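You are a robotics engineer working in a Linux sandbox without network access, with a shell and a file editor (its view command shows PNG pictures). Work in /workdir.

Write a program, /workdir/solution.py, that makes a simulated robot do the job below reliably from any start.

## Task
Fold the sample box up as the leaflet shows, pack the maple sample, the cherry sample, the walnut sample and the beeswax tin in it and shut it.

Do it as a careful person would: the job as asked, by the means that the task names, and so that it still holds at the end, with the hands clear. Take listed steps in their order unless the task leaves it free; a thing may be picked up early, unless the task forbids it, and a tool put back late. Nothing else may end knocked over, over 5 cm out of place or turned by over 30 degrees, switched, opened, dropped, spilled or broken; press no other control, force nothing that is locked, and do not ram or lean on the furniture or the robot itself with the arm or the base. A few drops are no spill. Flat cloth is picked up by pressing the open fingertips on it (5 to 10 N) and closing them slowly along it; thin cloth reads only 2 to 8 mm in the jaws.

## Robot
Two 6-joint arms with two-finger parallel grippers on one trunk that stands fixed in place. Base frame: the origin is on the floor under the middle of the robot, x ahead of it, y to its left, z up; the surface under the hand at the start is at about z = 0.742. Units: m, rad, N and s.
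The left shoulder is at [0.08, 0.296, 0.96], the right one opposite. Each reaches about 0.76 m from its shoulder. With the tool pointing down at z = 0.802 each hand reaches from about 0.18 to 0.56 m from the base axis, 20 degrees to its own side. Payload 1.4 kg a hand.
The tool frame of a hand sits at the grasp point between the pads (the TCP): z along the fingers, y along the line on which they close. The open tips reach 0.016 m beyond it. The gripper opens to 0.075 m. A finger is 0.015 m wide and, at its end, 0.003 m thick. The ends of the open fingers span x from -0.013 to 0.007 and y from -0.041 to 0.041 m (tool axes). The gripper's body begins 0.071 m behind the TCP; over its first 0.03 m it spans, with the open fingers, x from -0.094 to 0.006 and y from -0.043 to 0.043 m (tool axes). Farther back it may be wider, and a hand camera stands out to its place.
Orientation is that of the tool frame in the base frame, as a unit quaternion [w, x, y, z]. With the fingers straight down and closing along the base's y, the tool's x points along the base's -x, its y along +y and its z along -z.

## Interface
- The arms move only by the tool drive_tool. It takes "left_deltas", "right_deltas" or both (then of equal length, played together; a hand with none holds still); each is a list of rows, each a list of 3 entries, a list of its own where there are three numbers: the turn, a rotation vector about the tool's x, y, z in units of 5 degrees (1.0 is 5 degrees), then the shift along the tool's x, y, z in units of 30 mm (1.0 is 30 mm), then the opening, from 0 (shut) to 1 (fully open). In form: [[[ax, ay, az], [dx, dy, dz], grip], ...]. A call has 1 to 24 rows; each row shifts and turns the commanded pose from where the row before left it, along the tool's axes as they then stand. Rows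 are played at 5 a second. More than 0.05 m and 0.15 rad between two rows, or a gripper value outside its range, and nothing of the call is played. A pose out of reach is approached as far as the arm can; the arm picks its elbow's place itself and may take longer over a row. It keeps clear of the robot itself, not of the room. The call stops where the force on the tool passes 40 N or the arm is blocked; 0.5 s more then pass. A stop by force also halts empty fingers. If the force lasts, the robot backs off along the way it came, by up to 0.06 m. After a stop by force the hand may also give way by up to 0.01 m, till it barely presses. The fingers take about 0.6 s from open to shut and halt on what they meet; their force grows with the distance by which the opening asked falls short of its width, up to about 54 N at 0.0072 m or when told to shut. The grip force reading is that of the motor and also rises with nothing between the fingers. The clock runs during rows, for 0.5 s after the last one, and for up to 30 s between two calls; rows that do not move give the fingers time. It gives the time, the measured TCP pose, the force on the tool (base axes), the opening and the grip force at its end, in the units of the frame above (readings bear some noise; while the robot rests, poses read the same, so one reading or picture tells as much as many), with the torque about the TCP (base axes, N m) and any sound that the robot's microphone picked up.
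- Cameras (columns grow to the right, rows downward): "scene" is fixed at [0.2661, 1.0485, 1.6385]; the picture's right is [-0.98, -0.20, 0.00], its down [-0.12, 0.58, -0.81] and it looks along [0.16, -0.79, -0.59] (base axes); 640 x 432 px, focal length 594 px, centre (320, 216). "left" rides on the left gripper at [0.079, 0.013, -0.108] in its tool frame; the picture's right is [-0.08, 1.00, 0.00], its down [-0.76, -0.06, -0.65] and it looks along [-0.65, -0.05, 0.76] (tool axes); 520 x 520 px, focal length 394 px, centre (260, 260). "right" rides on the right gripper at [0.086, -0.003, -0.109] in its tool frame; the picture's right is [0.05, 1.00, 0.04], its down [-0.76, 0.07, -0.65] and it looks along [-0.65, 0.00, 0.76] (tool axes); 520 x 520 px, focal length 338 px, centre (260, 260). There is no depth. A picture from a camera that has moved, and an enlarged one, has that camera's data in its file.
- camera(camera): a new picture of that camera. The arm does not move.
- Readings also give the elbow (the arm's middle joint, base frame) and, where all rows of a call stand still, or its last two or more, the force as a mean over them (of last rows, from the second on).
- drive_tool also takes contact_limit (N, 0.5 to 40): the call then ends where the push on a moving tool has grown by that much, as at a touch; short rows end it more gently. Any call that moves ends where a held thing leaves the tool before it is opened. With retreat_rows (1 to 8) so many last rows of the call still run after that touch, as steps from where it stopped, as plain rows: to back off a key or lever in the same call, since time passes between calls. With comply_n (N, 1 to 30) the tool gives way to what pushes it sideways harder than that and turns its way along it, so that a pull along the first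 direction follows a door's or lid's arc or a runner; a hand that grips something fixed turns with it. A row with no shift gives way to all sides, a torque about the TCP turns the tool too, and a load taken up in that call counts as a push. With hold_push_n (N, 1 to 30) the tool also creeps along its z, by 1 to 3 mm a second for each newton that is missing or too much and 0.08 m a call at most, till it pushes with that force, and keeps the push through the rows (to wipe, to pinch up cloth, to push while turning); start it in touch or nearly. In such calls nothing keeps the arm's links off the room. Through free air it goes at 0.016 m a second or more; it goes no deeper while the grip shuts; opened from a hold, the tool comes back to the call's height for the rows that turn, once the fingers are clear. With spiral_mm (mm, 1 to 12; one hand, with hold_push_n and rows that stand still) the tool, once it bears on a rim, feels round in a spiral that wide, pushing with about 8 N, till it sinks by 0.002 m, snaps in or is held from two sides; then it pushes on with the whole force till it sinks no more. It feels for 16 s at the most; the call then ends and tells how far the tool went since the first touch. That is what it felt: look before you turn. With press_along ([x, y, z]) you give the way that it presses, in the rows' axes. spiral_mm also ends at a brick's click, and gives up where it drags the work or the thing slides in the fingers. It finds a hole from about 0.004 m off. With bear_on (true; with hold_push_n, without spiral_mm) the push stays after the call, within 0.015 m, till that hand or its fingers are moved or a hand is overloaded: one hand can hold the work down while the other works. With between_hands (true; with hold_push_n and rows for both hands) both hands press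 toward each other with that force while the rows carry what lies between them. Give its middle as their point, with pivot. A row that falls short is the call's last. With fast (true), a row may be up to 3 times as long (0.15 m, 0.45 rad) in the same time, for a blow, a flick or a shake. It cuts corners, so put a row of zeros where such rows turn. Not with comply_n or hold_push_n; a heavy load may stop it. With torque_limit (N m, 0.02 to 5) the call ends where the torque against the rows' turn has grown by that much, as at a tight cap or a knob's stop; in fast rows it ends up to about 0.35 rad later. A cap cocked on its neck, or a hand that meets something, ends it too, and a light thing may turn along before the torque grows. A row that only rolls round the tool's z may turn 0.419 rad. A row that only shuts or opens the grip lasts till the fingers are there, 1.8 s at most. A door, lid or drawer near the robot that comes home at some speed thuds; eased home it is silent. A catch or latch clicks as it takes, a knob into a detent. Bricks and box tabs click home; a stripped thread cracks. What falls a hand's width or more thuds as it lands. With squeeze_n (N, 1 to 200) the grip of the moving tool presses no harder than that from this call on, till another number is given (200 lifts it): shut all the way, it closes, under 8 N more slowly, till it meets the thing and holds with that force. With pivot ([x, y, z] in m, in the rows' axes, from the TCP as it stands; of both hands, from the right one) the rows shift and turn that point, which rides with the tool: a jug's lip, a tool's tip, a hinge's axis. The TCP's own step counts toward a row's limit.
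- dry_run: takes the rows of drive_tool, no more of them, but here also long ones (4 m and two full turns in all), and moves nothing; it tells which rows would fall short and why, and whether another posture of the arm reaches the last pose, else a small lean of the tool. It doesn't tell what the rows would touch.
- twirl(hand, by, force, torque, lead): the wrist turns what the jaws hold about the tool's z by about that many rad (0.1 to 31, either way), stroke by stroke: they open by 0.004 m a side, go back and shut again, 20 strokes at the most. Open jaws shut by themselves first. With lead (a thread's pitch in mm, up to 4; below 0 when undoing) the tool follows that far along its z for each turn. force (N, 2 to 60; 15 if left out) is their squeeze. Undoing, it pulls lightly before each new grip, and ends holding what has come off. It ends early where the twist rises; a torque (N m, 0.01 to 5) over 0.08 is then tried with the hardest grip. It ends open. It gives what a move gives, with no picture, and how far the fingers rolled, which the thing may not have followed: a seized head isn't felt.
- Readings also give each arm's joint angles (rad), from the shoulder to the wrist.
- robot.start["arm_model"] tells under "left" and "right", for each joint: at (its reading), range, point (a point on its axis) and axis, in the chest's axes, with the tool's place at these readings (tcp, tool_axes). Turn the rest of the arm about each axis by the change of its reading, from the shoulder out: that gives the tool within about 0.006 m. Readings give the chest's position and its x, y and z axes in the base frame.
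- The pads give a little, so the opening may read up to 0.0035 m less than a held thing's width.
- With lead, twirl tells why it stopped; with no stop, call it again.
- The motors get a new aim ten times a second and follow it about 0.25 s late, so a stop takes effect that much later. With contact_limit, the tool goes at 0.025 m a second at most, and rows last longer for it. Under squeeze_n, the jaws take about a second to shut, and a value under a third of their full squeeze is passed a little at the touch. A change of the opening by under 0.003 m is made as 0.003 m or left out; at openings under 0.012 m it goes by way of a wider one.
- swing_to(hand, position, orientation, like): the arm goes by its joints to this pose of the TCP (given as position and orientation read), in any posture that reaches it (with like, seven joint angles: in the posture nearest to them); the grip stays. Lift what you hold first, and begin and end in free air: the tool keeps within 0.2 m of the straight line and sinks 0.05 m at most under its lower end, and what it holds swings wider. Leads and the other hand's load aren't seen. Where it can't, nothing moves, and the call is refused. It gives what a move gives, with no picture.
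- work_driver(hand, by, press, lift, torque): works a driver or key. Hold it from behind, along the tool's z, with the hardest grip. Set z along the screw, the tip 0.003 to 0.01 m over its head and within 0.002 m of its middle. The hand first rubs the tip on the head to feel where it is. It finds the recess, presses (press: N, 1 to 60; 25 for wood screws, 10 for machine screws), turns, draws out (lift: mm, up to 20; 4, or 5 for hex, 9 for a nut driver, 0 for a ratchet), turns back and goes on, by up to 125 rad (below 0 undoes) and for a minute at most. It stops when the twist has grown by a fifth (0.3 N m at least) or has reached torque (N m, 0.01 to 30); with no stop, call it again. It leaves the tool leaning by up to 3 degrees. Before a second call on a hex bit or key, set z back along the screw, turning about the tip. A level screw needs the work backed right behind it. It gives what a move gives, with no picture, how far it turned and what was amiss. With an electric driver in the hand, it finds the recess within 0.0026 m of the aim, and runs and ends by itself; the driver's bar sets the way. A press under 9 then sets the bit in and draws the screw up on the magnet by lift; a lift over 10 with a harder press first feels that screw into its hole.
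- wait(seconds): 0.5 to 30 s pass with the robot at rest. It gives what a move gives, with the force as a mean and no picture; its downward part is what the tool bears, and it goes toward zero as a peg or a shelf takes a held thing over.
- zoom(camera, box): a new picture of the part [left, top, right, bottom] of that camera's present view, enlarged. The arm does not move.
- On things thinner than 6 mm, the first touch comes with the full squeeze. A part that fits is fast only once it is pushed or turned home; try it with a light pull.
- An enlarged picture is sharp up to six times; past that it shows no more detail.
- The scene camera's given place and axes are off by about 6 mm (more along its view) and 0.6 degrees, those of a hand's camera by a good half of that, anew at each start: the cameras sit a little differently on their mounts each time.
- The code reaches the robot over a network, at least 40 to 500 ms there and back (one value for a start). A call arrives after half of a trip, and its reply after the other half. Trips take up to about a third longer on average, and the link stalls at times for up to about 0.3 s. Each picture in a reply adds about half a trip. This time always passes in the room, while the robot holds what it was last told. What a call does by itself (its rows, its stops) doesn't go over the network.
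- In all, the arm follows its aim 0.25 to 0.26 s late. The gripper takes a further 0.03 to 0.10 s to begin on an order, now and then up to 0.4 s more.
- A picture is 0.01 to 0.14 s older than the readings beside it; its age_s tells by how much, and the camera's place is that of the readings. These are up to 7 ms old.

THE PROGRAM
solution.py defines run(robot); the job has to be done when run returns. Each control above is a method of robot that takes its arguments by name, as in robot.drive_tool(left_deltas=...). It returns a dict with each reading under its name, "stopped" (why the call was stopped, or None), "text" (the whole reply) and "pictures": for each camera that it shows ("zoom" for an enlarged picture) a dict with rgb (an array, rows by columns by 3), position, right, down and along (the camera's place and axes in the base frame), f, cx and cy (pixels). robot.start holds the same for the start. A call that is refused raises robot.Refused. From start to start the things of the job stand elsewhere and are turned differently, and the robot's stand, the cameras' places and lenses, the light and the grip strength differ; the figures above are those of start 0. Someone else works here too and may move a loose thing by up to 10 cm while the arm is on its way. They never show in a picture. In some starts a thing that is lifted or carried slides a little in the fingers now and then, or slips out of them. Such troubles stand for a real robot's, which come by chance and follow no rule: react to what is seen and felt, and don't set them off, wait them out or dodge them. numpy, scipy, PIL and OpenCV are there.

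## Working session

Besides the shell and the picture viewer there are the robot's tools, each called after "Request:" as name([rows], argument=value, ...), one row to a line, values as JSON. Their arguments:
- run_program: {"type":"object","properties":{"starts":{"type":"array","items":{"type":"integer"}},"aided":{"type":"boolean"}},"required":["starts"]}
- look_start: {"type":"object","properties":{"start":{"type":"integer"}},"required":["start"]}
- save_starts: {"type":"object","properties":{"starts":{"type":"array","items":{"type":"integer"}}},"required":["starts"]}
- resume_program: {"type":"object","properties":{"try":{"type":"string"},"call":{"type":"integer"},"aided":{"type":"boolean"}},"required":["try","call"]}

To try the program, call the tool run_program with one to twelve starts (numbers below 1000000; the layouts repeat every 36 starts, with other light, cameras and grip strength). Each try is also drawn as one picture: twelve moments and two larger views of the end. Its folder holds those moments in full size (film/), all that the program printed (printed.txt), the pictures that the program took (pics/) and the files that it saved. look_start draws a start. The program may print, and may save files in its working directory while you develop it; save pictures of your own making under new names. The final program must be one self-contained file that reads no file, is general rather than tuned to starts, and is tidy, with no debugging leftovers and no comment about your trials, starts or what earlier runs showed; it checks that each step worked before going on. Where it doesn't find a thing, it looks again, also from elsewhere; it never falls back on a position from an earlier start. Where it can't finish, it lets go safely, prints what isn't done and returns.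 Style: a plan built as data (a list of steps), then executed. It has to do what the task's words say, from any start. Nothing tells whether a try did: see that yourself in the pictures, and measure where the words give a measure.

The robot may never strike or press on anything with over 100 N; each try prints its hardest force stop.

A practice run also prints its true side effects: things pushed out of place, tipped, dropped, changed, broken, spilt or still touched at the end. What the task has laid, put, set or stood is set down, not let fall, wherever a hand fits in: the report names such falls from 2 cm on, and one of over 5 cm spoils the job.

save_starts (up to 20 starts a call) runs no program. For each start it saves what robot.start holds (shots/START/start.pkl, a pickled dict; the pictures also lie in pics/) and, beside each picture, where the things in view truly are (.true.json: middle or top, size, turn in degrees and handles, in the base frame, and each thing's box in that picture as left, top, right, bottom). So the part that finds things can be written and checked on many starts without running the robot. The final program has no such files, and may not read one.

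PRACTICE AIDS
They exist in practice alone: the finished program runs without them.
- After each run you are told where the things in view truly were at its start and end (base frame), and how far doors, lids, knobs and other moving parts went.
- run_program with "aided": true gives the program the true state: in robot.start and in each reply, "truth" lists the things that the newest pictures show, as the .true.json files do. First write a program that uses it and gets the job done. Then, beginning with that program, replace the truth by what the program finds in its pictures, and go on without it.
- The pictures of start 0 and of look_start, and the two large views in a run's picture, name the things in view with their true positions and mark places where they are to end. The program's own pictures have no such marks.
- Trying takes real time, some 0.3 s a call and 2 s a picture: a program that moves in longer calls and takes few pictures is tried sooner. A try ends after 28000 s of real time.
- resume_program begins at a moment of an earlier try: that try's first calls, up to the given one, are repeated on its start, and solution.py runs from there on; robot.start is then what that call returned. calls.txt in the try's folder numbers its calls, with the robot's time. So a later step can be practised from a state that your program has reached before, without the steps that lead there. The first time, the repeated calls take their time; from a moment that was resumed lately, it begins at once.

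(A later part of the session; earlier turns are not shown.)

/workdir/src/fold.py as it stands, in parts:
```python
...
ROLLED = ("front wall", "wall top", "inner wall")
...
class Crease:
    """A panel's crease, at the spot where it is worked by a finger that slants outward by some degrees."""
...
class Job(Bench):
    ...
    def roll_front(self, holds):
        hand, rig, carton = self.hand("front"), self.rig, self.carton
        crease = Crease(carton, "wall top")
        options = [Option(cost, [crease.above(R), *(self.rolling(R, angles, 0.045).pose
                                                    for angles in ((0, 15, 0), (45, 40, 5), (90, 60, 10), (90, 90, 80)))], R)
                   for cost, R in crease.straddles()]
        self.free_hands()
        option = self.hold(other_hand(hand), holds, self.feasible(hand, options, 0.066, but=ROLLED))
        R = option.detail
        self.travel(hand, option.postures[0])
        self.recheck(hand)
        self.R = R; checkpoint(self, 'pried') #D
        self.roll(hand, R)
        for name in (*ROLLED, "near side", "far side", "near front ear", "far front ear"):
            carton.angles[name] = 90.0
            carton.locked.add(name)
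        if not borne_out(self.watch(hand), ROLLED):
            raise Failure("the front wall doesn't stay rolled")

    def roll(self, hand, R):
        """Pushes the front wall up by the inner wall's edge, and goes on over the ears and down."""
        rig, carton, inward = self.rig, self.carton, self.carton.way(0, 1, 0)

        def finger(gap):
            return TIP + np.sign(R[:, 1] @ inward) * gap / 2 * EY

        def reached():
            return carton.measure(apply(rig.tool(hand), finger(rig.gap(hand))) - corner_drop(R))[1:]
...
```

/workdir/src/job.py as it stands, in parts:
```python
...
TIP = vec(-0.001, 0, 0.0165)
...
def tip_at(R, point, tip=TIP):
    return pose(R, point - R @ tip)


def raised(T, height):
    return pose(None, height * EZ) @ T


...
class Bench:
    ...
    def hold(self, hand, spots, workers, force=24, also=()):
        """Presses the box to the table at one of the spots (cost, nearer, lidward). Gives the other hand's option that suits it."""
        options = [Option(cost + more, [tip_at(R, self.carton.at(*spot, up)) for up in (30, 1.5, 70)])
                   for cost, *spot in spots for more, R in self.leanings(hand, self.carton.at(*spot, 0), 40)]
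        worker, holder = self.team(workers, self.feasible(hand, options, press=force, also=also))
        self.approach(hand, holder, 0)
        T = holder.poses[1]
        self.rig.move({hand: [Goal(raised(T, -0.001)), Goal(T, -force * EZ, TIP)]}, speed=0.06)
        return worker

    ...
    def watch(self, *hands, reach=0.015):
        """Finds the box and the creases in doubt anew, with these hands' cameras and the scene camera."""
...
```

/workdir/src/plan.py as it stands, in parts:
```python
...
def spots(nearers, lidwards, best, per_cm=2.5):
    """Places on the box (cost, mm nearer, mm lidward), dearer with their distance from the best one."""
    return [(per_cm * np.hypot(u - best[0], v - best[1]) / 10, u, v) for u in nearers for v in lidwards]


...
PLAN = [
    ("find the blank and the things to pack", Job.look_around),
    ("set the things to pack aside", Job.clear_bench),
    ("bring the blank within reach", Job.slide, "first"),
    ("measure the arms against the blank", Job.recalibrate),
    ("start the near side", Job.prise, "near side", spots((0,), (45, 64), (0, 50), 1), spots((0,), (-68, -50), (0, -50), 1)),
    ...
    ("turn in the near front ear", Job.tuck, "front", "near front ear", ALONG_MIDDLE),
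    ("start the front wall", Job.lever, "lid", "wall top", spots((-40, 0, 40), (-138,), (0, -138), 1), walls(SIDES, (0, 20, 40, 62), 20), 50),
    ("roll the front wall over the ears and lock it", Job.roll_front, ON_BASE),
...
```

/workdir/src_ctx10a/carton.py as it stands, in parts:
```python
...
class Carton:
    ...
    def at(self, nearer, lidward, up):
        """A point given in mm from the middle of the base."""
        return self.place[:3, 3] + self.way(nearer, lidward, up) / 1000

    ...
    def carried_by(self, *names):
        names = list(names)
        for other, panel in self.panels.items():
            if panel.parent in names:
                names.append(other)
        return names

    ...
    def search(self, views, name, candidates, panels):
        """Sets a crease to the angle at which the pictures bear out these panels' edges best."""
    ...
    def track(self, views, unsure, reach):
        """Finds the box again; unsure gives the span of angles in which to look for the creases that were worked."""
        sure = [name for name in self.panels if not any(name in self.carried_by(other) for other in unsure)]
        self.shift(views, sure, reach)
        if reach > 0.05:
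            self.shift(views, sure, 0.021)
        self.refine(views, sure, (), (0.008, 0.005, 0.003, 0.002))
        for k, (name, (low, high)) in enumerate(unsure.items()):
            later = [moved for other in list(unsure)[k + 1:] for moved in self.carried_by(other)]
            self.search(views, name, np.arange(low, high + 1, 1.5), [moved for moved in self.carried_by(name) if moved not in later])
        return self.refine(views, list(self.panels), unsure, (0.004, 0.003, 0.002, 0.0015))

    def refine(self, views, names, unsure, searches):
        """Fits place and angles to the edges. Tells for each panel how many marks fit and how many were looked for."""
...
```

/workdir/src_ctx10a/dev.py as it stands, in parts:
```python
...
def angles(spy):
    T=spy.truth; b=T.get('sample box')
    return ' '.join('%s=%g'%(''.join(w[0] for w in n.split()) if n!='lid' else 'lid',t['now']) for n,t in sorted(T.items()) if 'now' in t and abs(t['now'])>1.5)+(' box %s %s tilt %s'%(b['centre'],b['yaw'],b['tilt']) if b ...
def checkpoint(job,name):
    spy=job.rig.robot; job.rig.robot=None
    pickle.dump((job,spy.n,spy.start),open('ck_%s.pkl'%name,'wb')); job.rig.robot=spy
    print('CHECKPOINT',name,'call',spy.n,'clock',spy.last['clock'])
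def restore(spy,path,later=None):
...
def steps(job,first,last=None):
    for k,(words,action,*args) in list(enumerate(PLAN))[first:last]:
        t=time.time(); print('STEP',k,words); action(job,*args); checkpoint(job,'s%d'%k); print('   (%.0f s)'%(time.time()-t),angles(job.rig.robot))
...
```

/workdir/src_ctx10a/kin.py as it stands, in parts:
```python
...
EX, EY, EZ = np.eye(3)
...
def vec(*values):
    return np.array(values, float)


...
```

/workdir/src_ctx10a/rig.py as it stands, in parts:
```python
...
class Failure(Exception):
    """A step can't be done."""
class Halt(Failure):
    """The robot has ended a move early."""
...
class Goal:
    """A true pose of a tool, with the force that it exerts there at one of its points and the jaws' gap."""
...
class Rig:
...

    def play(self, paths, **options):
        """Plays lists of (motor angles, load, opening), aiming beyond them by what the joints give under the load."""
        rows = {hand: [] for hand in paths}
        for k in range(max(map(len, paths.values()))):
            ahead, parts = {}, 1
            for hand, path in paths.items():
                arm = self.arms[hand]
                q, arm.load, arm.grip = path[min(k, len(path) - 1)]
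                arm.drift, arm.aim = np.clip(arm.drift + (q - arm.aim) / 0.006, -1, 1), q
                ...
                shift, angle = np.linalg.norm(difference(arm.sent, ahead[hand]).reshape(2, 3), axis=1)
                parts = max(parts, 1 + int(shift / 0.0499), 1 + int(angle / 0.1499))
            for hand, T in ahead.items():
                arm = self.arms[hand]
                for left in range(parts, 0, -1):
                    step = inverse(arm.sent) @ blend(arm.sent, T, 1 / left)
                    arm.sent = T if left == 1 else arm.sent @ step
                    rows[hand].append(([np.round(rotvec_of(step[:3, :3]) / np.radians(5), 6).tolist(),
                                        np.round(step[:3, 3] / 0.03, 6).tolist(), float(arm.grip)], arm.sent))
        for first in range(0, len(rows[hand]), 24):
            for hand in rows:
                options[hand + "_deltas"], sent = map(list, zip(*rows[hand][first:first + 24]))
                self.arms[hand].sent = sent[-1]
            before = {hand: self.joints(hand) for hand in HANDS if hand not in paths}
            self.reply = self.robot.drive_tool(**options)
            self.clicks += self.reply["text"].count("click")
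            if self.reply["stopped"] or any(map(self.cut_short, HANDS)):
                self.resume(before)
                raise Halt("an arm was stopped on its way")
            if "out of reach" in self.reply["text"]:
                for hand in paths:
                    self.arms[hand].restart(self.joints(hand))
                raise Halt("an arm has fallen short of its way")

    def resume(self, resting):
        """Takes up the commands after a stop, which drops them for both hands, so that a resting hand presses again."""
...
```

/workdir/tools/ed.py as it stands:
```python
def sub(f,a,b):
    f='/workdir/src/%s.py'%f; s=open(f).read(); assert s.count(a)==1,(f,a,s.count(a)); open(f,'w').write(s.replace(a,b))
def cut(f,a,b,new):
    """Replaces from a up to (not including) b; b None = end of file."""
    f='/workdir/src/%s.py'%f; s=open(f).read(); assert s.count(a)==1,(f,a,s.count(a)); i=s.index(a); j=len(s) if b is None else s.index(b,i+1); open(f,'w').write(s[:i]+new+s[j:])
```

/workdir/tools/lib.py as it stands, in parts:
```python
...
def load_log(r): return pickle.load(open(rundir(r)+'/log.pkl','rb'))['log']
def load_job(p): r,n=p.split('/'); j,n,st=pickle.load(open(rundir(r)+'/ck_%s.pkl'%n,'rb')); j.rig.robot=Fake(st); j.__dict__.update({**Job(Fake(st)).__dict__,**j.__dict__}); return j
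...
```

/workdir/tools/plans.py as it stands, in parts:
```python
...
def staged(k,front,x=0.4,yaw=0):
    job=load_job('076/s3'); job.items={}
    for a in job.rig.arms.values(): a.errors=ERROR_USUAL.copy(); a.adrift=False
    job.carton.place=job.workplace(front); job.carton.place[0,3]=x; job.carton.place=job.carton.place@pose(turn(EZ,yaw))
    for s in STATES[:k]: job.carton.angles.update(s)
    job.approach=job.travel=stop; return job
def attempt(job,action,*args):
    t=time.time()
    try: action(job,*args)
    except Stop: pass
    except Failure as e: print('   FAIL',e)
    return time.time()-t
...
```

```bash
cd /workdir && ./out 100 180
```

```text
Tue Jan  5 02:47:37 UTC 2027
/workdir/runs/098_start39
STEP 7 start the far side
   work cost 33 room 1.00 at (98 -62 28) lean 11 z (-6 17) q (21 3 136 33 81 110) q3>88  0.6
   hold cost 22 room 1.00 at (-128 30 2) lean 20 z (-27 -21) q (32 57 66 33 87 83) q3>63 apart 33 total 55 
    lag 0.6
  [245] watch  fit 307/354 moved [-2.  1.] -0.0 err [-6. -1.  3.] tilt 0
     r aim [ 93.4 -62.   61.5] is [ 92.4 -62.3  61.7] F [-0.4 -0.8 -4.9] push [-0.1  0.5  0.7] g2.6
10 bw=3 lbe=-22.2 ls=80.1 rs=10.3 box [0.4, -0.068, 0.764] 1.0 tilt 10
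     r aim [ 82.8 -62.   93.9] is [ 81.7 -63.3  93.7] F [ 4.1 -0.1 -2.8] push [-0.1  0.8  0.5] g2.6
20 bw=5.7 lbe=-22.2 ls=74.3 rs=20 box [0.404, -0.068, 0.78] 2.0 tilt 20
     r aim [ 66.6 -62.  124.2] is [ 66.7 -63.8 123.3] F [ 2.7  0.3 -2.7] push [0.3 0.4 1.3] g2.6
30 bw=8.6 lbe=-22.2 ls=68.1 rs=29.6 box [0.411, -0.068, 0.795] 2.0 tilt 30
     r aim [ 45.4 -62.  151.4] is [ 46.2 -63.7 148.4] F [ 4.8  0.6 -4.8] push [ 0.2 -0.   2.2] g2.6
40 bw=12 lbe=-22.2 ls=63.6 rs=38.6 box [0.42, -0.067, 0.808] 2.0 tilt 39
  [252] lever: bw=13.9 lbe=-22.2 ls=61.5 rs=42.9 box [0.426, -0.067, 0.815] 2.0 tilt 44
  [259] watch nfe=-17(-6.5)[3/21] fs=19(18.2)[43/43] fit 437/493 moved [-1. -0.] 0.5 err [-7. -1.  3.] tilt 0
CHECKPOINT s7 call 259 clock 640.8
   (80 s) lbe=-22.2 lfe=-6.5 ls=85.9 rs=18.2 box [0.398, -0.068, 0.746] 2.0 tilt 0
STEP 8 fold up the far side
   work cost 14 room 1.00 at (-120 -68 1) lean 10 z (0 17) q (11 49 68 61 79 100) q3>68  
   hold cost 24 room 1.00 at (35 60 2) lean 10 z (-12 -13) q (41 35 104 28 87 81) q3>100 apart 36 total 37 
  [265] watch  fit 420/477 moved [ 1. -1.] -0.1 err [-6. -2.  3.] tilt 0
    60 r aim [-123.3  -68.    30.3] is [-125.6  -70.2   27. ] F [-8.2  0.  -3.3] push [ 4.1 -0.3  1.2] g45.6
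  [273] peak: lbe=-22.2 ls=85.9 rbe=-43.5 rfe=-38.2 rs=150.7 box [0.394, -0.068, 0.746] 1.0 tilt 0
  [276] watch fs=83(84.4)[59/72] ffe=-16(-17.1)[11/21] fbe=-18(-20.0)[32/36] fit 356/413 moved [-4.  1.] -1.2 err [-7. -0.  3.] tilt 0
  [293] peak: lbe=-22.2 lfe=-6.5 ls=85.9 rbe=-47 rfe=-38.3 rs=151.2 box [0.394, -0.068, 0.746] 1.0 tilt 0
  [296] watch fs=88(90.3)[51/76] ffe=-18(-19.5)[14/24] fbe=-24(-24.9)[27/36] fit 342/419 moved [-1. -0.] -0.1 err [-7. -1.  3.] tilt 0
CHECKPOINT s8 call 296 clock 719.9
   (88 s) lbe=-22.2 ls=85.9 rbe=-24.9 rfe=-19.5 rs=90.3 box [0.394, -0.068, 0.746] 1.0 tilt 0
STEP 9 set the near side upright
CHECKPOINT s9 call 296 clock 719.9
   (0 s) lbe=-22.2 ls=85.9 rbe=-24.9 rfe=-19.5 rs=90.3 box [0.394, -0.068, 0.746] 1.0 tilt 0
STEP 10 turn in the far front ear
   work cost 0 room 1.00 at (-109 -126 27) lean 2 z (-4 0) q (19 47 71 60 90 -71) q3>71  
   hold cost 6 room 1.00 at (0 160 2) lean 0 z (-0 0) q (29 41 93 43 88 38) q3>89 apart 44 total 6 
  [304] watch  fit 291/347 moved [ 1. -0.] 0.0 err [-6. -1.  3.] tilt 0
     r aim [-78.5 -31.   25.9] is [-77.8 -30.1  25.7] F [-2.5  0.8 -0.8] push [-0.3 -0.   0.2] g4.8
       [-0.1  0.2  0.2] lbe=-22.2 rbe=-24.9 rfe=156.4 rs=88.3 box [0.394, -0.068, 0.747] 1.0 tilt 0
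  [310] watch fs=85(86.4)[29/29] ffe=82(81.3)[25/28] fit 302/317 moved [-0. -1.] 0.0 err [-6. -1.  3.] tilt 0
CHECKPOINT s10 call 310 clock 761.8
   (55 s) lbe=-22.2 rbe=-24.9 rfe=81.3 rs=86.4 box [0.394, -0.068, 0.746] 1.0 tilt 0
STEP 11 turn in the near front ear
   work cost 0 room 1.00 at (107 -108 27) lean 2 z (4 -0) q (18 5 133 44 88 108) q3>107  
   hold cost 4 room 1.00 at (-0 160 2) lean 0 z (-0 0) q (33 43 88 45 88 -3) q3>85 apart 50 total 4 
  [317] watch nfe=-17(-6.6)[1/18] fit 279/325 moved [2. 2.] -0.1 err [-5.  1.  3.] tilt 0
     r aim [ 84.6 -47.9  26.1] is [ 85.3 -49.5  26.7] F [-2.  -0.1  0.2] push [-0.2  0.1 -0.4] g5.5
       [-0.1  0.3 -0. ] lbe=-22.2 lfe=154.8 ls=89.5 rbe=-24.9 box [0.393, -0.068, 0.746] 1.0 tilt 0
  [323] watch ns=84(84.3)[18/38] nfe=81(80.3)[14/18] fit 356/415 moved [-3. -1.] -0.0 err [-7. -1.  3.] tilt 0
CHECKPOINT s11 call 323 clock 800.4
   (54 s) lbe=-22.1 lfe=80.3 ls=84.3 rbe=-24.9 box [0.393, -0.068, 0.746] 1.0 tilt 0
STEP 12 start the front wall
   work cost 50 room 1.00 at (100 62 28) lean 21 z (-10 -34) q (56 17 116 22 82 -37) q3>66  0.9
   hold cost 21 room 0.96 at (-0 -138 2) lean 20 z (9 33) q (-1 37 107 42 70 72) q3>105 apart 39 total 71 
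    lag 0.9
  [331] watch  fit 406/456 moved [ 1. -1.] -0.0 err [-6. -1.  3.] tilt 0
     l aim [99.6 51.8 62. ] is [99.9 55.2 60.1] F [ 0.5 -0.3 -3.9] push [ 0.  -0.3  1.9] g2.9
10 fw=-1.9 iw=5.8 lbe=-21.3 lfe=80.1 ls=83.8 rfe=81.1 rs=86.4 wt=4.9 box [0.393, -0.07, 0.769] 1.0 tilt 9
     l aim [99.6 35.7 93.8] is [100.1  40.8  90.5] F [ 0.4  2.6 -3.9] push [ 0.6 -0.4  2.4] g2.9
20 iw=10 lbe=-14.8 lfe=79.9 ls=83.5 rfe=80.9 rs=86.4 wt=8.8 box [0.393, -0.075, 0.79] 1.0 tilt 19
     l aim [ 99.6  14.4 122.3] is [100.3  22.  116.9] F [ 3.1  7.9 -4.7] push [ 0.4 -0.8  2.9] g2.9
30 fw=2.5 iw=13.9 lbe=-12 lfe=79.7 ls=83.9 rfe=80.7 rs=86.4 wt=12.4 box [0.393, -0.083, 0.81] 1.0 tilt 29
     l aim [ 99.6 -11.6 146.6] is [100.3  -0.4 141.4] F [-0.2  2.5 -3.6] push [ 0.2 -1.3  2.5] g2.9
40 fw=3.5 iw=20.9 lbe=-10.9 lfe=79.5 ls=84.3 rfe=80.5 rs=86.4 wt=13.8 box [0.393, -0.095, 0.828] 1.0 tilt 38
  [338] lever: fw=4.6 iw=29.7 lbe=-10.9 lfe=79.3 ls=85 rfe=80.3 rs=86.4 wt=14 box [0.393, -0.11, 0.846] 1.0 tilt 48
  [345] watch wt=14(1.3)[4/4] iw=0(12.3)[88/101] nfe=85(79.3)[18/28] fit 526/599 moved [ 3. -4.] 0.3 err [-6. -0.  3.] tilt 0
CHECKPOINT s12 call 345 clock 865.2
   (88 s) iw=12.3 lbe=-16.8 lfe=79.3 ls=83.1 rfe=80.3 rs=86.4 box [0.397, -0.073, 0.746] 1.0 tilt 0
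STEP 13 roll the front wall over the ears and lock it
   work cost 0 room 1.00 at (-0 -216 -2) lean 0 z (-0 0) q (11 32 96 52 89 10) q3>91  
   hold cost 17 room 1.00 at (-0 40 2) lean 10 z (-4 -17) q (38 45 87 36 82 80) q3>83 apart 33 total 18 
  [351] watch wt=14(1.3)[0/0] iw=0(12.3)[32/48] fit 373/425 moved [-3. -2.] -0.1 err [-9. -2.  3.] tilt 0
CHECKPOINT pried call 351 clock 883.5
     up [-52.7  80.7] g60.7 [-0.4  1.7 -4.3] fw=90.6 iw=35 lbe=-16.8 lfe=91.6 ls=81.3 rbe=-24.9 rfe=91 rs=83.8 wt=14.5 box [0.396, -0.073, 0.746] 1.0 tilt 0
      [-46.2  69.9] g66.7 [-0.2  1.2 -5.6] fw=90.8 iw=48.6 lbe=-16.8 lfe=92.8 ls=81.3 rbe=-24.9 rfe=94.1 rs=83.7 wt=20.2 box [0.396, -0.073, 0.746] 1.0 tilt 0
      [-43.5  55.2] g66.7 [-0.1  0.5 -5.3] fw=90.8 iw=72.6 lbe=-16.8 lfe=92.6 ls=81.3 rbe=-24.9 rfe=93.6 rs=83.7 wt=21.3 box [0.396, -0.073, 0.746] 1.0 tilt 0
      [-45.6  43.7] g66.5 [ 0.   1.1 -8.5] fw=90.8 iw=93.6 lbe=-16.8 lfe=92.2 ls=81.6 rbe=-24.9 rfe=93.6 rs=83.7 wt=20.6 box [0.396, -0.073, 0.746] 1.0 tilt 0
   [358] stopped in row 10 (right hand): the held thing left the tool; the commanded pose is now the measured one
Traceback (most recent call last):
  File "solution.py", line 2288, in run
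    try: main(spy)
         ~~~~^^^^^
  File "solution.py", line 2329, in main
    job=restore(spy,'097/front'); steps(job,7,14)
                                  ~~~~~^^^^^^^^^^
  File "solution.py", line 2322, in steps
    t=time.time(); print('STEP',k,words); action(job,*args); checkpoint(job,'s%d'%k); print('   (%.0f s)'%(time.time()-t),angles(job.rig.robot))
                                          ~~~~~~^^^^^^^^^^^
  File "solution.py", line 1959, in roll_front
    self.roll(hand, R)
    ~~~~~~~~~^^^^^^^^^
  File "solution.py", line 1996, in roll
    rig.move({hand: [goal(-50, 38, 0, 6, 0.04), goal(-57, 30, 0, 5, 0.027), goal(-57, 10, 0, 4, 0.027)]}, speed=0.025)
    ~~~~~~~~^^^^^^^^^^^^^^^^^^^^^^^^^^^^^^^^^^^^^^^^^^^^^^^^^^^^^^^^^^^^^^^^^^^^^^^^^^^^^^^^^^^^^^^^^^^^^^^^^^^^^^^^^^
  File "solution.py", line 597, in move
    self.play({hand: path[1:] + [path[-1]] * rest for hand, path in paths.items()}, **options)
    ~~~~~~~~~^^^^^^^^^^^^^^^^^^^^^^^^^^^^^^^^^^^^^^^^^^^^^^^^^^^^^^^^^^^^^^^^^^^^^^^^^^^^^^^^^
  File "solution.py", line 541, in play
    raise Halt("an arm was stopped on its way")
sol.Halt: an arm was stopped on its way
```

```bash
cd /workdir && python3 - <<'E'
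exec(open('tools/lib.py').read())
import subprocess
L=load_log('098')
print([e['r']['stopped'] for e in L if e['kind']=='move' and e['r']['stopped']])
E
cat runs/*/printed.txt | grep -o "stopped in row [0-9]* ([a-z ]*): [^;|]*" | sed 's/[0-9.]\+/N/g; s/left hand\|right hand/H/' | sort | uniq -c; head -20 src/kin.py
```

```text
['stopped in row 10 (right hand): the held thing left the tool; the commanded pose is now the measured one']
      2 stopped in row N (H): the arm was blocked (hand on something outside)
      9 stopped in row N (H): the force on the tool passed its limit at N N (the readings are from after the stop)
      5 stopped in row N (H): the held thing left the tool
import copy
import heapq
import itertools

import numpy as np
import cv2
from scipy.optimize import least_squares
from scipy.spatial.distance import cdist
from scipy.spatial.transform import Rotation

# ---------------------------------------------------------------- geometry

HANDS = ("left", "right")
JOINTS = [0, 1, 3, 4, 5, 6]
EX, EY, EZ = np.eye(3)


def other_hand(hand):
    return HANDS[hand == "left"]
```

```bash
cd /workdir && python3 - <<'E'
exec(open('tools/ed.py').read())
sub('kin','import itertools\n','import itertools\nimport re\n')
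sub('rig','def play(self, paths, **options):','def play(self, paths, slips=3, **options):')
sub('rig','float(arm.grip)], arm.sent))','float(arm.grip)], arm.sent, k))')
sub('rig','options[hand + "_deltas"], sent = map','options[hand + "_deltas"], sent, steps = map')
sub('rig','''                self.resume(before)
                raise Halt("an arm was stopped on its way")
''','''                reason = self.reply["stopped"] or "the held thing left the tool"
                k = steps[:max(1, int((re.findall(r"row (\\d+)", reason) or [24])[0]))][-1]
                paths = {hand: path[min(k, len(path) - 1):] for hand, path in paths.items()}
                for hand, path in paths.items():
                    self.arms[hand].grip = path[0][2]
                self.resume(before)
                if "held thing" in reason and slips and not any(len(arm.held) for arm in self.arms.values()):
                    return self.play(paths, slips - 1, **options)
                raise Halt("an arm was stopped on its way")
''')
sub('job','''[tip_at(R, self.carton.at(*spot, up)) for up in (30, 1.5, 70)])''','''[tip_at(R, self.carton.at(*spot, up), lowest(R)) for up in (30, 1.5, 70)])''')
sub('job','''Goal(T, -force * EZ, TIP)]}, speed=0.06)
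        return worker''','''Goal(T, -force * EZ, lowest(T))]}, speed=0.06)
        return worker''')
sub('job','''def raised(T, height):''','''def lowest(R):
    """The part of the shut fingertips that meets a level surface first."""
    return TIP - vec(0.005, 0.003, 0) * np.tanh(15 * R[2, :3])


def raised(T, height):''')
sub('plan','spots((-40, 0, 40), (-138,), (0, -138), 1)','spots((-40, 0, 40), (-127,), (0, -127), 1)')
sub('carton','''        return self.refine(views, list(self.panels), unsure, (0.004, 0.003, 0.002, 0.0015))
''','''        tally = self.refine(views, list(self.panels), unsure, (0.004, 0.003))
        astray = [name for name, (fitting, sought) in tally.items() if name not in (*unsure, *self.locked)
                  and abs(self.angles[name]) > 5 and fitting < 0.4 * sought - 4]
        for name in astray:
            self.search(views, name, self.angles[name] + np.arange(-24, 25, 1.5), self.carried_by(name))
        return self.refine(views, list(self.panels), (*unsure, *astray), (0.002, 0.0015))
''')
E
cat > /tmp/p.py <<'E'
exec(open('/workdir/tools/plans.py').read())
job=load_job('098/s11'); job.approach=job.travel=stop
w,a,*args=PLAN[12]; attempt(job,a,*args)
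E
python3 /tmp/p.py
```

```text
Traceback (most recent call last):
  File "/tmp/p.py", line 3, in <module>
    w,a,*args=PLAN[12]; attempt(job,a,*args)
                        ~~~~~~~^^^^^^^^^^^^^
  File "<string>", line 13, in attempt
  File "/tmp/all.py", line 1831, in lever
    self.free_hands()
    ~~~~~~~~~~~~~~~^^
  File "/tmp/all.py", line 1394, in free_hands
    self.let_go(hand)
    ~~~~~~~~~~~^^^^^^
  File "/tmp/all.py", line 1390, in let_go
    self.rig.move({hand: [Goal(T), Goal(raised(T, 0.01), rows=2), Goal(raised(T, height))]})
    ~~~~~~~~~~~~~^^^^^^^^^^^^^^^^^^^^^^^^^^^^^^^^^^^^^^^^^^^^^^^^^^^^^^^^^^^^^^^^^^^^^^^^^^^
  File "/tmp/all.py", line 601, in move
    self.play({hand: path[1:] + [path[-1]] * rest for hand, path in paths.items()}, **options)
    ~~~~~~~~~^^^^^^^^^^^^^^^^^^^^^^^^^^^^^^^^^^^^^^^^^^^^^^^^^^^^^^^^^^^^^^^^^^^^^^^^^^^^^^^^^
  File "/tmp/all.py", line 534, in play
    self.reply = self.robot.drive_tool(**options)
                 ^^^^^^^^^^^^^^^^^^^^^
AttributeError: 'Fake' object has no attribute 'drive_tool'
```

```bash
cd /workdir && cat >> tools/plans.py <<'E'
def offline(ck):
    job=load_job(ck); job.approach=job.travel=stop; job.free_hands=lambda:None; return job
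E
cat > /tmp/p.py <<'E'
exec(open('/workdir/tools/plans.py').read())
job=offline('098/s11')
w,a,*args=PLAN[12]; attempt(job,a,*args)
E
python3 /tmp/p.py
```

```text
   work cost 48 room 1.00 at (100 40 28) lean 21 z (-10 -34) q (58 21 111 23 83 -35) q3>64  0.9
   hold cost 45 room 0.70 at (3 -123 4) lean 30 z (-11 49) q (-0 33 116 24 60 29) q3>114 apart 42 total 93 
```

```bash
cd /workdir && cat > exp/c2.py <<'E'


def main(spy):
  job=restore(spy,'098/s11'); steps(job,12,17)
E
./mk c2
```

```text
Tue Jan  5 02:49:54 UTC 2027
```

Request:
resume_program(try="098_start39", call=323, aided=true)

```text
start 39: the program ran to its end; ended at 937 s after 52 calls; force stops 0; side effects: sample box is still touched; picture: runs/099_start39/film.png
truly, at the start (base frame, m): sample box middle [0.487, -0.193, 0.746], turned 19.0 degrees; maple sample middle [0.481, 0.333, 0.754], turned 123.0 degrees; sample box inside top [0.486, -0.191, 0.748], turned 19.0 degrees; cherry sample middle [0.578, 0.221, 0.754], turned -177.0 degrees; walnut sample middle [0.741, 0.145, 0.754], turned -32.0 degrees; beeswax tin middle [0.567, -0.548, 0.755], turned 15.0 degrees; sample box left side middle [0.371, -0.233, 0.746], turned to 0.0 degrees (shut 90.0, open 0.0); sample box left front ear middle [0.406, -0.335, 0.746], turned to -0.0 degrees (shut 90.0, open 0.0); sample box left back ear middle [0.336, -0.132, 0.746], turned to 0.0 degrees (shut 90.0, open 0.0); sample box front wall middle [0.522, -0.295, 0.746], turned to -0.0 degrees (shut 90.0, open 0.0); sample box back wall middle [0.452, -0.092, 0.746], turned to -0.0 degrees (shut 90.0, open 0.0); sample box wall top middle [0.531, -0.322, 0.746], turned to -0.0 degrees (shut 90.0, open 0.0);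 sample box left lid wing middle [0.312, -0.029, 0.746], turned to 0.0 degrees (shut 90.0, open 0.0); sample box inner wall middle [0.54, -0.349, 0.746], turned to -0.0 degrees (shut 90.0, open 0.0); sample box lid middle [0.418, 0.005, 0.746], turned to 0.0 degrees (shut 90.0, open 0.0); sample box right side middle [0.602, -0.153, 0.746], turned to 0.0 degrees (shut 90.0, open 0.0)
truly, at the end (base frame, m): sample box middle [0.396, -0.072, 0.746], turned 1.0 degrees; maple sample middle [0.336, 0.431, 0.754], turned -180.0 degrees; sample box inside top [0.396, -0.07, 0.748], turned 1.0 degrees; cherry sample middle [0.346, 0.501, 0.754], turned 180.0 degrees; walnut sample middle [0.474, 0.433, 0.754], turned 1.0 degrees; beeswax tin middle [0.322, -0.375, 0.755], turned 16.0 degrees; sample box back wall middle [0.394, 0.035, 0.746], turned to 0.0 degrees (shut 90.0, open 0.0); sample box wall top middle [0.397, -0.15, 0.798], turned to 80.5 degrees (shut 90.0, open 0.0); sample box inner wall middle [0.397, -0.146, 0.773], turned to 98.6 degrees (shut 90.0, open 0.0); sample box front wall middle [0.397, -0.154, 0.772], turned to 89.5 degrees (shut 90.0, open 0.0); sample box left side middle [0.299, -0.073, 0.772], turned to 89.5 degrees (shut 90.0, open 0.0); sample box right side middle [0.492, -0.07, 0.772], turned to 89.6 degrees (shut 90.0, open 0.0); sample box right front ear middle [0.464, -0.149, 0.772], turned to 89.6 degrees (shut 90.0, open 0.0); sample box left back ear middle [0.286, 0.031, 0.772], turned to -22.1 degrees (shut 90.0, open 0.0); sample box left front ear middle [0.33, -0.151, 0.772], turned to 89.6 degrees (shut 90.0, open 0.0); sample box right back ear middle [0.502, 0.034, 0.772], turned to -24.9 degrees (shut 90.0, open 0.0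)
truly, parts that move: sample box left side turns from 90 (shut) to 0 (open) degrees: 0 at the start, 0 to 91.7 on the way, 89.5 at the end; sample box left front ear turns from 90 (shut) to 0 (open) degrees: -0 at the start, -18.6 to 154.8 on the way, 89.6 at the end; sample box left back ear turns from 90 (shut) to 0 (open) degrees: 0 at the start, -22.2 to 0 on the way, -22.1 at the end; sample box front wall turns from 90 (shut) to 0 (open) degrees: -0 at the start, -0.1 to 91.3 on the way, 89.5 at the end; sample box back wall turns from 90 (shut) to 0 (open) degrees: -0 at the start, -1.7 to 13.9 on the way, 0 at the end; sample box wall top turns from 90 (shut) to 0 (open) degrees: -0 at the start, -0 to 96.9 on the way, 80.5 at the end; sample box left lid wing turns from 90 (shut) to 0 (open) degrees: 0 at the start, 0 to 0.1 on the way, 0.1 at the end; sample box inner wall turns from 90 (shut) to 0 (open) degrees: -0 at the start, -0 to 109.4 on the way, 98.6 at the end
aise Failure("the front wall doesn't stay rolled")
sol.Failure: the front wall doesn't stay rolled
```

```bash
cd /workdir && ./out 100 180 | grep -v "^    *~\|^    [a-z].*(.*)$"
```

```text
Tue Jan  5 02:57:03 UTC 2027
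/workdir/runs/099_start39
STEP 12 start the front wall
   work cost 48 room 1.00 at (100 40 28) lean 21 z (-10 -34) q (58 21 111 23 83 -35) q3>64  0.9
   hold cost 45 room 0.70 at (3 -123 4) lean 30 z (-11 49) q (-0 33 116 24 60 29) q3>114 apart 42 total 93 
    lag 0.9
  [331] watch  fit 399/445 moved [ 0. -2.] -0.0 err [-6. -2.  3.] tilt 0
     l aim [99.6 30.1 58.2] is [99.4 33.9 53.9] F [ 1.1  2.6 -4.7] push [ 0.5 -0.2  3.1] g2.9
10 bw=-1.7 fw=1.8 lbe=-22.1 lfe=80.1 ls=83.6 rfe=81.1 rs=86.4 wt=7.4 box [0.393, -0.069, 0.766] 1.0 tilt 9
     l aim [99.6 15.1 86.3] is [99.9 18.4 82.5] F [ 1.2  4.4 -6.9] push [ 0.6 -0.   2.8] g2.6
20 bw=-1.7 fw=6.4 lbe=-22.1 lfe=79.9 ls=83.4 rfe=80.8 rs=86.4 wt=13.9 box [0.393, -0.075, 0.788] 1.0 tilt 21
     l aim [ 99.6  -4.6 111.3] is [ 99.8   4.3 100.3] F [ 2.7  5.9 -6.1] push [ 1.  -0.1  5.1] g2.9
30 bw=-1.7 fw=11.7 lbe=-22.1 lfe=79.7 ls=83.9 rfe=80.6 rs=86.4 wt=17.4 box [0.393, -0.081, 0.803] 1.0 tilt 30
     l aim [ 99.6 -28.4 132.5] is [100.  -14.6 119.4] F [ 3.6 12.5 -7.7] push [ 0.9 -0.8  5.1] g2.9
40 bw=-1.7 fw=14.2 lbe=-22.1 lfe=79.5 ls=84.4 rfe=80.5 rs=86.4 wt=24.2 box [0.393, -0.091, 0.819] 1.0 tilt 39
  [338] lever: bw=-1.7 fw=15.8 lbe=-22.1 lfe=79.3 ls=85.3 rfe=80.3 rs=86.4 wt=33 box [0.393, -0.105, 0.837] 1.0 tilt 49
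  [345] watch fw=1(6.1)[2/2] wt=26(14.4)[2/2] fit 586/680 moved [ 2. -5.] 0.2 err [-7. -2.  3.] tilt 0
CHECKPOINT s12 call 345 clock 864.9
   (79 s) fw=6.1 lbe=-22.1 lfe=79.3 ls=83 rfe=80.3 rs=86.4 wt=14.4 box [0.396, -0.073, 0.746] 1.0 tilt 0
STEP 13 roll the front wall over the ears and lock it
   work cost 0 room 1.00 at (0 -216 -2) lean 0 z (-0 0) q (11 31 97 52 89 10) q3>91  
   hold cost 18 room 1.00 at (-0 60 2) lean 0 z (-0 0) q (39 49 78 50 88 82) q3>74 apart 36 total 18 
  [351] watch fw=0(6.1)[2/2] wt=24(14.4)[0/0] fit 369/430 moved [ 2. -0.] 0.2 err [-5. -2.  3.] tilt 0
CHECKPOINT pried call 351 clock 882.5
     up [-60.6  78.6] g60.0 [-0.3  2.6 -3.8] fw=90.8 iw=7.7 lbe=-22.1 lfe=93.7 ls=81.2 rbe=-24.9 rfe=93.4 rs=83.7 wt=29.3 box [0.396, -0.073, 0.746] 1.0 tilt 0
      [-50.9  69.1] g65.8 [-0.2  1.9 -5.8] fw=91.3 iw=11.6 lbe=-22.1 lfe=97.8 ls=81.5 rbe=-24.9 rfe=99.9 rs=83.6 wt=48.3 box [0.396, -0.073, 0.746] 1.0 tilt 0
      [-47.3  61. ] g65.8 [-0.1  1.9 -7.9] fw=91.3 iw=16.4 lbe=-22.1 lfe=99 ls=83.2 rbe=-24.9 rfe=99.9 rs=83.5 wt=58.9 box [0.396, -0.073, 0.746] 1.0 tilt 0
      [-47.2  51.4] g65.5 [ -0.2   2.3 -11.9] fw=91.1 iw=45.1 lbe=-22.1 lfe=97.5 ls=83.7 rbe=-24.9 rfe=97.8 rs=83.8 wt=52.7 box [0.396, -0.073, 0.746] 1.0 tilt 0
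     ease [-48.9  69.6] g65.8 [-0.2  0.8 -0.8] fw=90.3 iw=26.9 lbe=-22.1 lfe=92.8 ls=84 rbe=-24.9 rfe=92.8 rs=84 wt=39.5 box [0.396, -0.073, 0.746] 1.0 tilt 0
      [-47.9  63.5] g65.8 [ 0.   0.7 -3.1] fw=89.1 iw=30.9 lbe=-22.1 lfe=91.9 ls=84 rbe=-24.9 rfe=91.8 rs=84.1 wt=45.9 box [0.396, -0.073, 0.746] 1.0 tilt 0
      [-45.   53.7] g65.8 [-0.2  0.7 -4.7] fw=90.8 iw=37.5 lbe=-22.1 lfe=95.6 ls=84.6 rbe=-24.9 rfe=95.5 rs=84.6 wt=55.9 box [0.396, -0.073, 0.746] 1.0 tilt 0
      [-46.5  45.5] g65.8 [ 0.   1.4 -9.3] fw=90.8 iw=52.5 lbe=-22.1 lfe=95.3 ls=85 rbe=-24.9 rfe=95.3 rs=85 wt=57.2 box [0.396, -0.073, 0.746] 1.0 tilt 0
   [362] stopped in row 8 (right hand): the held thing left the tool; the commanded pose is now the measured one
     down [-54.8  11.1] g26.6 [ 0.1 -0.4 -4.3] fw=88.8 iw=59.8 lbe=-22.1 lfe=89.5 ls=90 rbe=-24.9 rfe=89.5 rs=90 wt=96.9 box [0.396, -0.072, 0.746] 1.0 tilt 0
     shut [-68.8  12.2] g8.6 [0.2 0.7 1.1] fw=89.9 iw=108.9 lbe=-22.1 lfe=89.6 ls=89.9 rbe=-24.9 rfe=89.6 rs=89.9 wt=71.3 box [0.396, -0.072, 0.746] 1.0 tilt 0
   [371] heard: click, click
     locked 2 [-78.8 100.4] g0.0 [0.3 0.3 1.8] fw=89.5 iw=98.6 lbe=-22.1 lfe=89.6 ls=89.5 rbe=-24.9 rfe=89.6 rs=89.6 wt=80.5 box [0.396, -0.072, 0.746] 1.0 tilt 0
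  [375] watch wt=90(80.5)[29/56] iw=90(98.6)[0/13] fit 279/381 moved [-2. -0.] 0.1 err [-7. -3.  3.] tilt 0
Traceback (most recent call last):
  File "solution.py", line 2306, in run
  File "solution.py", line 2347, in main
  File "solution.py", line 2340, in steps
  File "solution.py", line 1982, in roll_front
sol.Failure: the front wall doesn't stay rolled
```

```bash
cd /workdir && python3 - <<'E'
exec(open('tools/ed.py').read())
cut('fold','''        self.R = R; checkpoint(self, 'pried') #D''','    def roll(self, hand, R):','''        self.unsure = dict(zip(ROLLED, ((0, 91), (0, 100), (0, 110))))
        self.roll(hand, R)
        self.check_roll(hand)

    def check_roll(self, hand):
        """Takes the front wall for locked if both tabs were heard to click, or else if it is seen to stay."""
        carton, braced = self.carton, ("near side", "far side", "near front ear", "far front ear")
        carton.angles.update(zip((*ROLLED, *braced), (89.5, 85, 94, *[89.5] * 4)))
        if self.rig.clicks < 2:
            self.watch(hand)
            if carton.angles["front wall"] < 85 or sum(carton.angles[name] for name in ROLLED) < 262:
                raise Failure("the front wall doesn't stay rolled")
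        carton.locked, self.unsure = {*ROLLED, *braced}, {}
        self.watch(hand)

''')
sub('fold','''        crease = Crease(carton, "wall top")
''','''        crease = Crease(carton, "wall top")
        if carton.locked:
            return
''')
E
cat > exp/c2.py <<'E'


def main(spy):
  job=restore(spy,'099/pried','099:372'); job.rig.clicks=2; job.check_roll('right'); checkpoint(job,'s13'); steps(job,14,20)
E
./mk c2; tail -8 runs/099_start39/calls.txt | cut -c1-100
cat > /tmp/p.py <<'E'
exec(open('/workdir/tools/plans.py').read())
for k,st in ((15,5),(16,6),(17,7),(18,7),(19,7),(20,7),(21,8),(22,9),(23,10)):
    w,a,*args=PLAN[k]; print(w); job=staged(st,'back',.4); job.carton.locked={'front wall'}
    if k in (20,21,22): job.carton.angles.update({n:max(18,job.carton.angles[n]) for n in ('near wing','far wing','flap')})
    print('  %.0f s'%attempt(job,a,*args))
E
python3 /tmp/p.py
```

```text
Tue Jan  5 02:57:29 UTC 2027
368 924.7 s drive_tool
369 925.9 s drive_tool
370 927.6 s drive_tool
371 933.3 s drive_tool
372 934.7 s drive_tool
373 935.8 s swing_to
374 936.1 s camera
375 936.6 s zoom
turn in the far back ear
   work cost 21 room 1.00 at (-122 114 26) lean 15 z (-3 -26) q (20 51 60 60 77 -69) q3>58  
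   hold cost 27 room 1.00 at (96 -45 28) lean 30 z (-0 50) q (41 14 122 23 68 -45) q3>122 apart 30 total 52 
  3 s
turn in the near back ear
   work cost 15 room 1.00 at (108 103 29) lean 15 z (3 -26) q (22 7 134 34 75 113) q3>99  
   hold cost 2 room 1.00 at (-20 -78 28) lean 0 z (-0 0) q (30 48 66 65 90 30) q3>66 apart 31 total 20 
  2 s
start the flap
   work cost 63 room 1.00 at (96 0 28) lean 30 z (-0 50) q (46 19 115 22 70 -40) q3>62  0.9
   hold cost 0 room 1.00 at (-0 304 2) lean 0 z (-0 0) q (-2 35 102 42 90 -0) q3>98 apart 104 total 64 
  16 s
start the near wing
   work cost 28 room 1.00 at (-96 -45 28) lean 20 z (-0 34) q (29 54 54 61 72 -59) q3>54  0
   hold cost 5 room 1.00 at (114 200 2) lean 0 z (-0 0) q (28 16 132 31 90 -39) q3>128 apart 80 total 33 
  7 s
start the far wing
   work cost 41 room 1.00 at (45 -78 28) lean 10 z (-17 0) q (37 27 100 44 96 37) q3>61  0.9
   hold cost 6 room 1.00 at (-114 225 2) lean 0 z (-0 0) q (13 50 74 55 90 -85) q3>70 apart 150 total 46 
  10 s
fold in the near wing
   work cost 7 room 1.00 at (108 252 -1) lean 10 z (-0 -17) q (-9 2 138 42 80 81) q3>128  
   hold cost 65 room 1.00 at (-39 158 4) lean 30 z (-31 39) q (48 63 54 32 88 42) q3>49 apart 32 total 73 
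  36 s
fold in the far wing
   work cost 2 room 1.00 at (-108 235 -1) lean 0 z (-0 0) q (1 45 72 62 90 92) q3>72  
   hold cost 46 room 0.95 at (34 180 4) lean 30 z (-27 42) q (61 56 67 26 92 -42) q3>64 apart 33 total 48 
  27 s
fold in the flap
   work cost 0 room 1.00 at (-0 301 -1) lean 0 z (-0 0) q (-2 30 97 52 90 -2) q3>97  
   hold cost 33 room 1.00 at (34 157 2) lean 20 z (-19 29) q (52 55 69 35 88 85) q3>65 apart 29 total 40 
  21 s
start the back wall
   work cost 47 room 0.99 at (96 -55 28) lean 20 z (-0 34) q (44 17 115 33 76 -45) q3>87  0.9
   hold cost 16 room 1.00 at (-3 115 4) lean 20 z (-19 -28) q (22 29 111 22 79 -3) q3>108 apart 32 total 64 
  13 s
```

Request:
resume_program(try="099_start39", call=372, aided=true)

```text
start 39: the program ran to its end; ended at 1216 s after 104 calls; force stops 0; side effects: none; picture: runs/100_start39/film.png
truly, at the start (base frame, m): sample box middle [0.487, -0.193, 0.746], turned 19.0 degrees; maple sample middle [0.481, 0.333, 0.754], turned 123.0 degrees; sample box inside top [0.486, -0.191, 0.748], turned 19.0 degrees; cherry sample middle [0.578, 0.221, 0.754], turned -177.0 degrees; walnut sample middle [0.741, 0.145, 0.754], turned -32.0 degrees; beeswax tin middle [0.567, -0.548, 0.755], turned 15.0 degrees; sample box left side middle [0.371, -0.233, 0.746], turned to 0.0 degrees (shut 90.0, open 0.0); sample box left front ear middle [0.406, -0.335, 0.746], turned to -0.0 degrees (shut 90.0, open 0.0); sample box left back ear middle [0.336, -0.132, 0.746], turned to 0.0 degrees (shut 90.0, open 0.0); sample box front wall middle [0.522, -0.295, 0.746], turned to -0.0 degrees (shut 90.0, open 0.0); sample box back wall middle [0.452, -0.092, 0.746], turned to -0.0 degrees (shut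 90.0, open 0.0); sample box wall top middle [0.531, -0.322, 0.746], turned to -0.0 degrees (shut 90.0, open 0.0); sample box left lid wing middle [0.312, -0.029, 0.746], turned to 0.0 degrees (shut 90.0, open 0.0); sample box inner wall middle [0.54, -0.349, 0.746], turned to -0.0 degrees (shut 90.0, open 0.0); sample box lid middle [0.418, 0.005, 0.746], turned to 0.0 degrees (shut 90.0, open 0.0); sample box right side middle [0.602, -0.153, 0.746], turned to 0.0 degrees (shut 90.0, open 0.0)
truly, at the end (base frame, m): sample box middle [0.408, -0.008, 0.746], turned 4.0 degrees; maple sample middle [0.336, 0.431, 0.754], turned -180.0 degrees; sample box inside top [0.408, -0.006, 0.748], turned 4.0 degrees; cherry sample middle [0.346, 0.501, 0.754], turned 180.0 degrees; walnut sample middle [0.474, 0.433, 0.754], turned 1.0 degrees; beeswax tin middle [0.322, -0.375, 0.755], turned 16.0 degrees; sample box wall top middle [0.414, -0.086, 0.798], turned to 80.1 degrees (shut 90.0, open 0.0); sample box left front ear middle [0.346, -0.091, 0.773], turned to 89.6 degrees (shut 90.0, open 0.0); sample box inner wall middle [0.414, -0.082, 0.773], turned to 99.0 degrees (shut 90.0, open 0.0); sample box front wall middle [0.414, -0.089, 0.772], turned to 89.5 degrees (shut 90.0, open 0.0); sample box right lid wing middle [0.505, 0.212, 0.749], turned to 7.5 degrees (shut 90.0, open 0.0); sample box left side middle [0.312, -0.014, 0.772], turned to 88.7 degrees (shut 90.0, open 0.0); sample box right front ear middle [0.481, -0.081, 0.772], turned to 89.6 degrees (shut 90.0, open 0.0); sample box lid middle [0.394, 0.201, 0.746], turned to 0.0 degrees (shut 90.0, open 0.0); sample box lid flap middle [0.387, 0.297, 0.753], turned to 16.9 degrees (shut 90.0, open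 0.0); sample box right back ear middle [0.471, 0.081, 0.772], turned to 77.8 degrees (shut 90.0, open 0.0)
truly, parts that move: sample box left side turns from 90 (shut) to 0 (open) degrees: 0 at the start, 0 to 91.1 on the way, 88.7 at the end; sample box left front ear turns from 90 (shut) to 0 (open) degrees: -0 at the start, -0 to 99 on the way, 89.6 at the end; sample box left back ear turns from 90 (shut) to 0 (open) degrees: 0 at the start, -22.1 to 148.3 on the way, 78.9 at the end; sample box front wall turns from 90 (shut) to 0 (open) degrees: -0 at the start, -0.1 to 91.3 on the way, 89.5 at the end; sample box back wall turns from 90 (shut) to 0 (open) degrees: -0 at the start, -11.8 to 8.8 on the way, -0.8 at the end; sample box wall top turns from 90 (shut) to 0 (open) degrees: -0 at the start, -0 to 96.9 on the way, 80.1 at the end; sample box left lid wing turns from 90 (shut) to 0 (open) degrees: 0 at the start, 0 to 45.3 on the way, 21.1 at the end; sample box inner wall turns from 90 (shut) to 0 (open) degrees: -0 at the start, -0 to 109.4 on the way, 99 at the end
ne 1852, in lever
    raise Failure(f"the {name} stays flat")
sol.Failure: the far wing stays flat
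```

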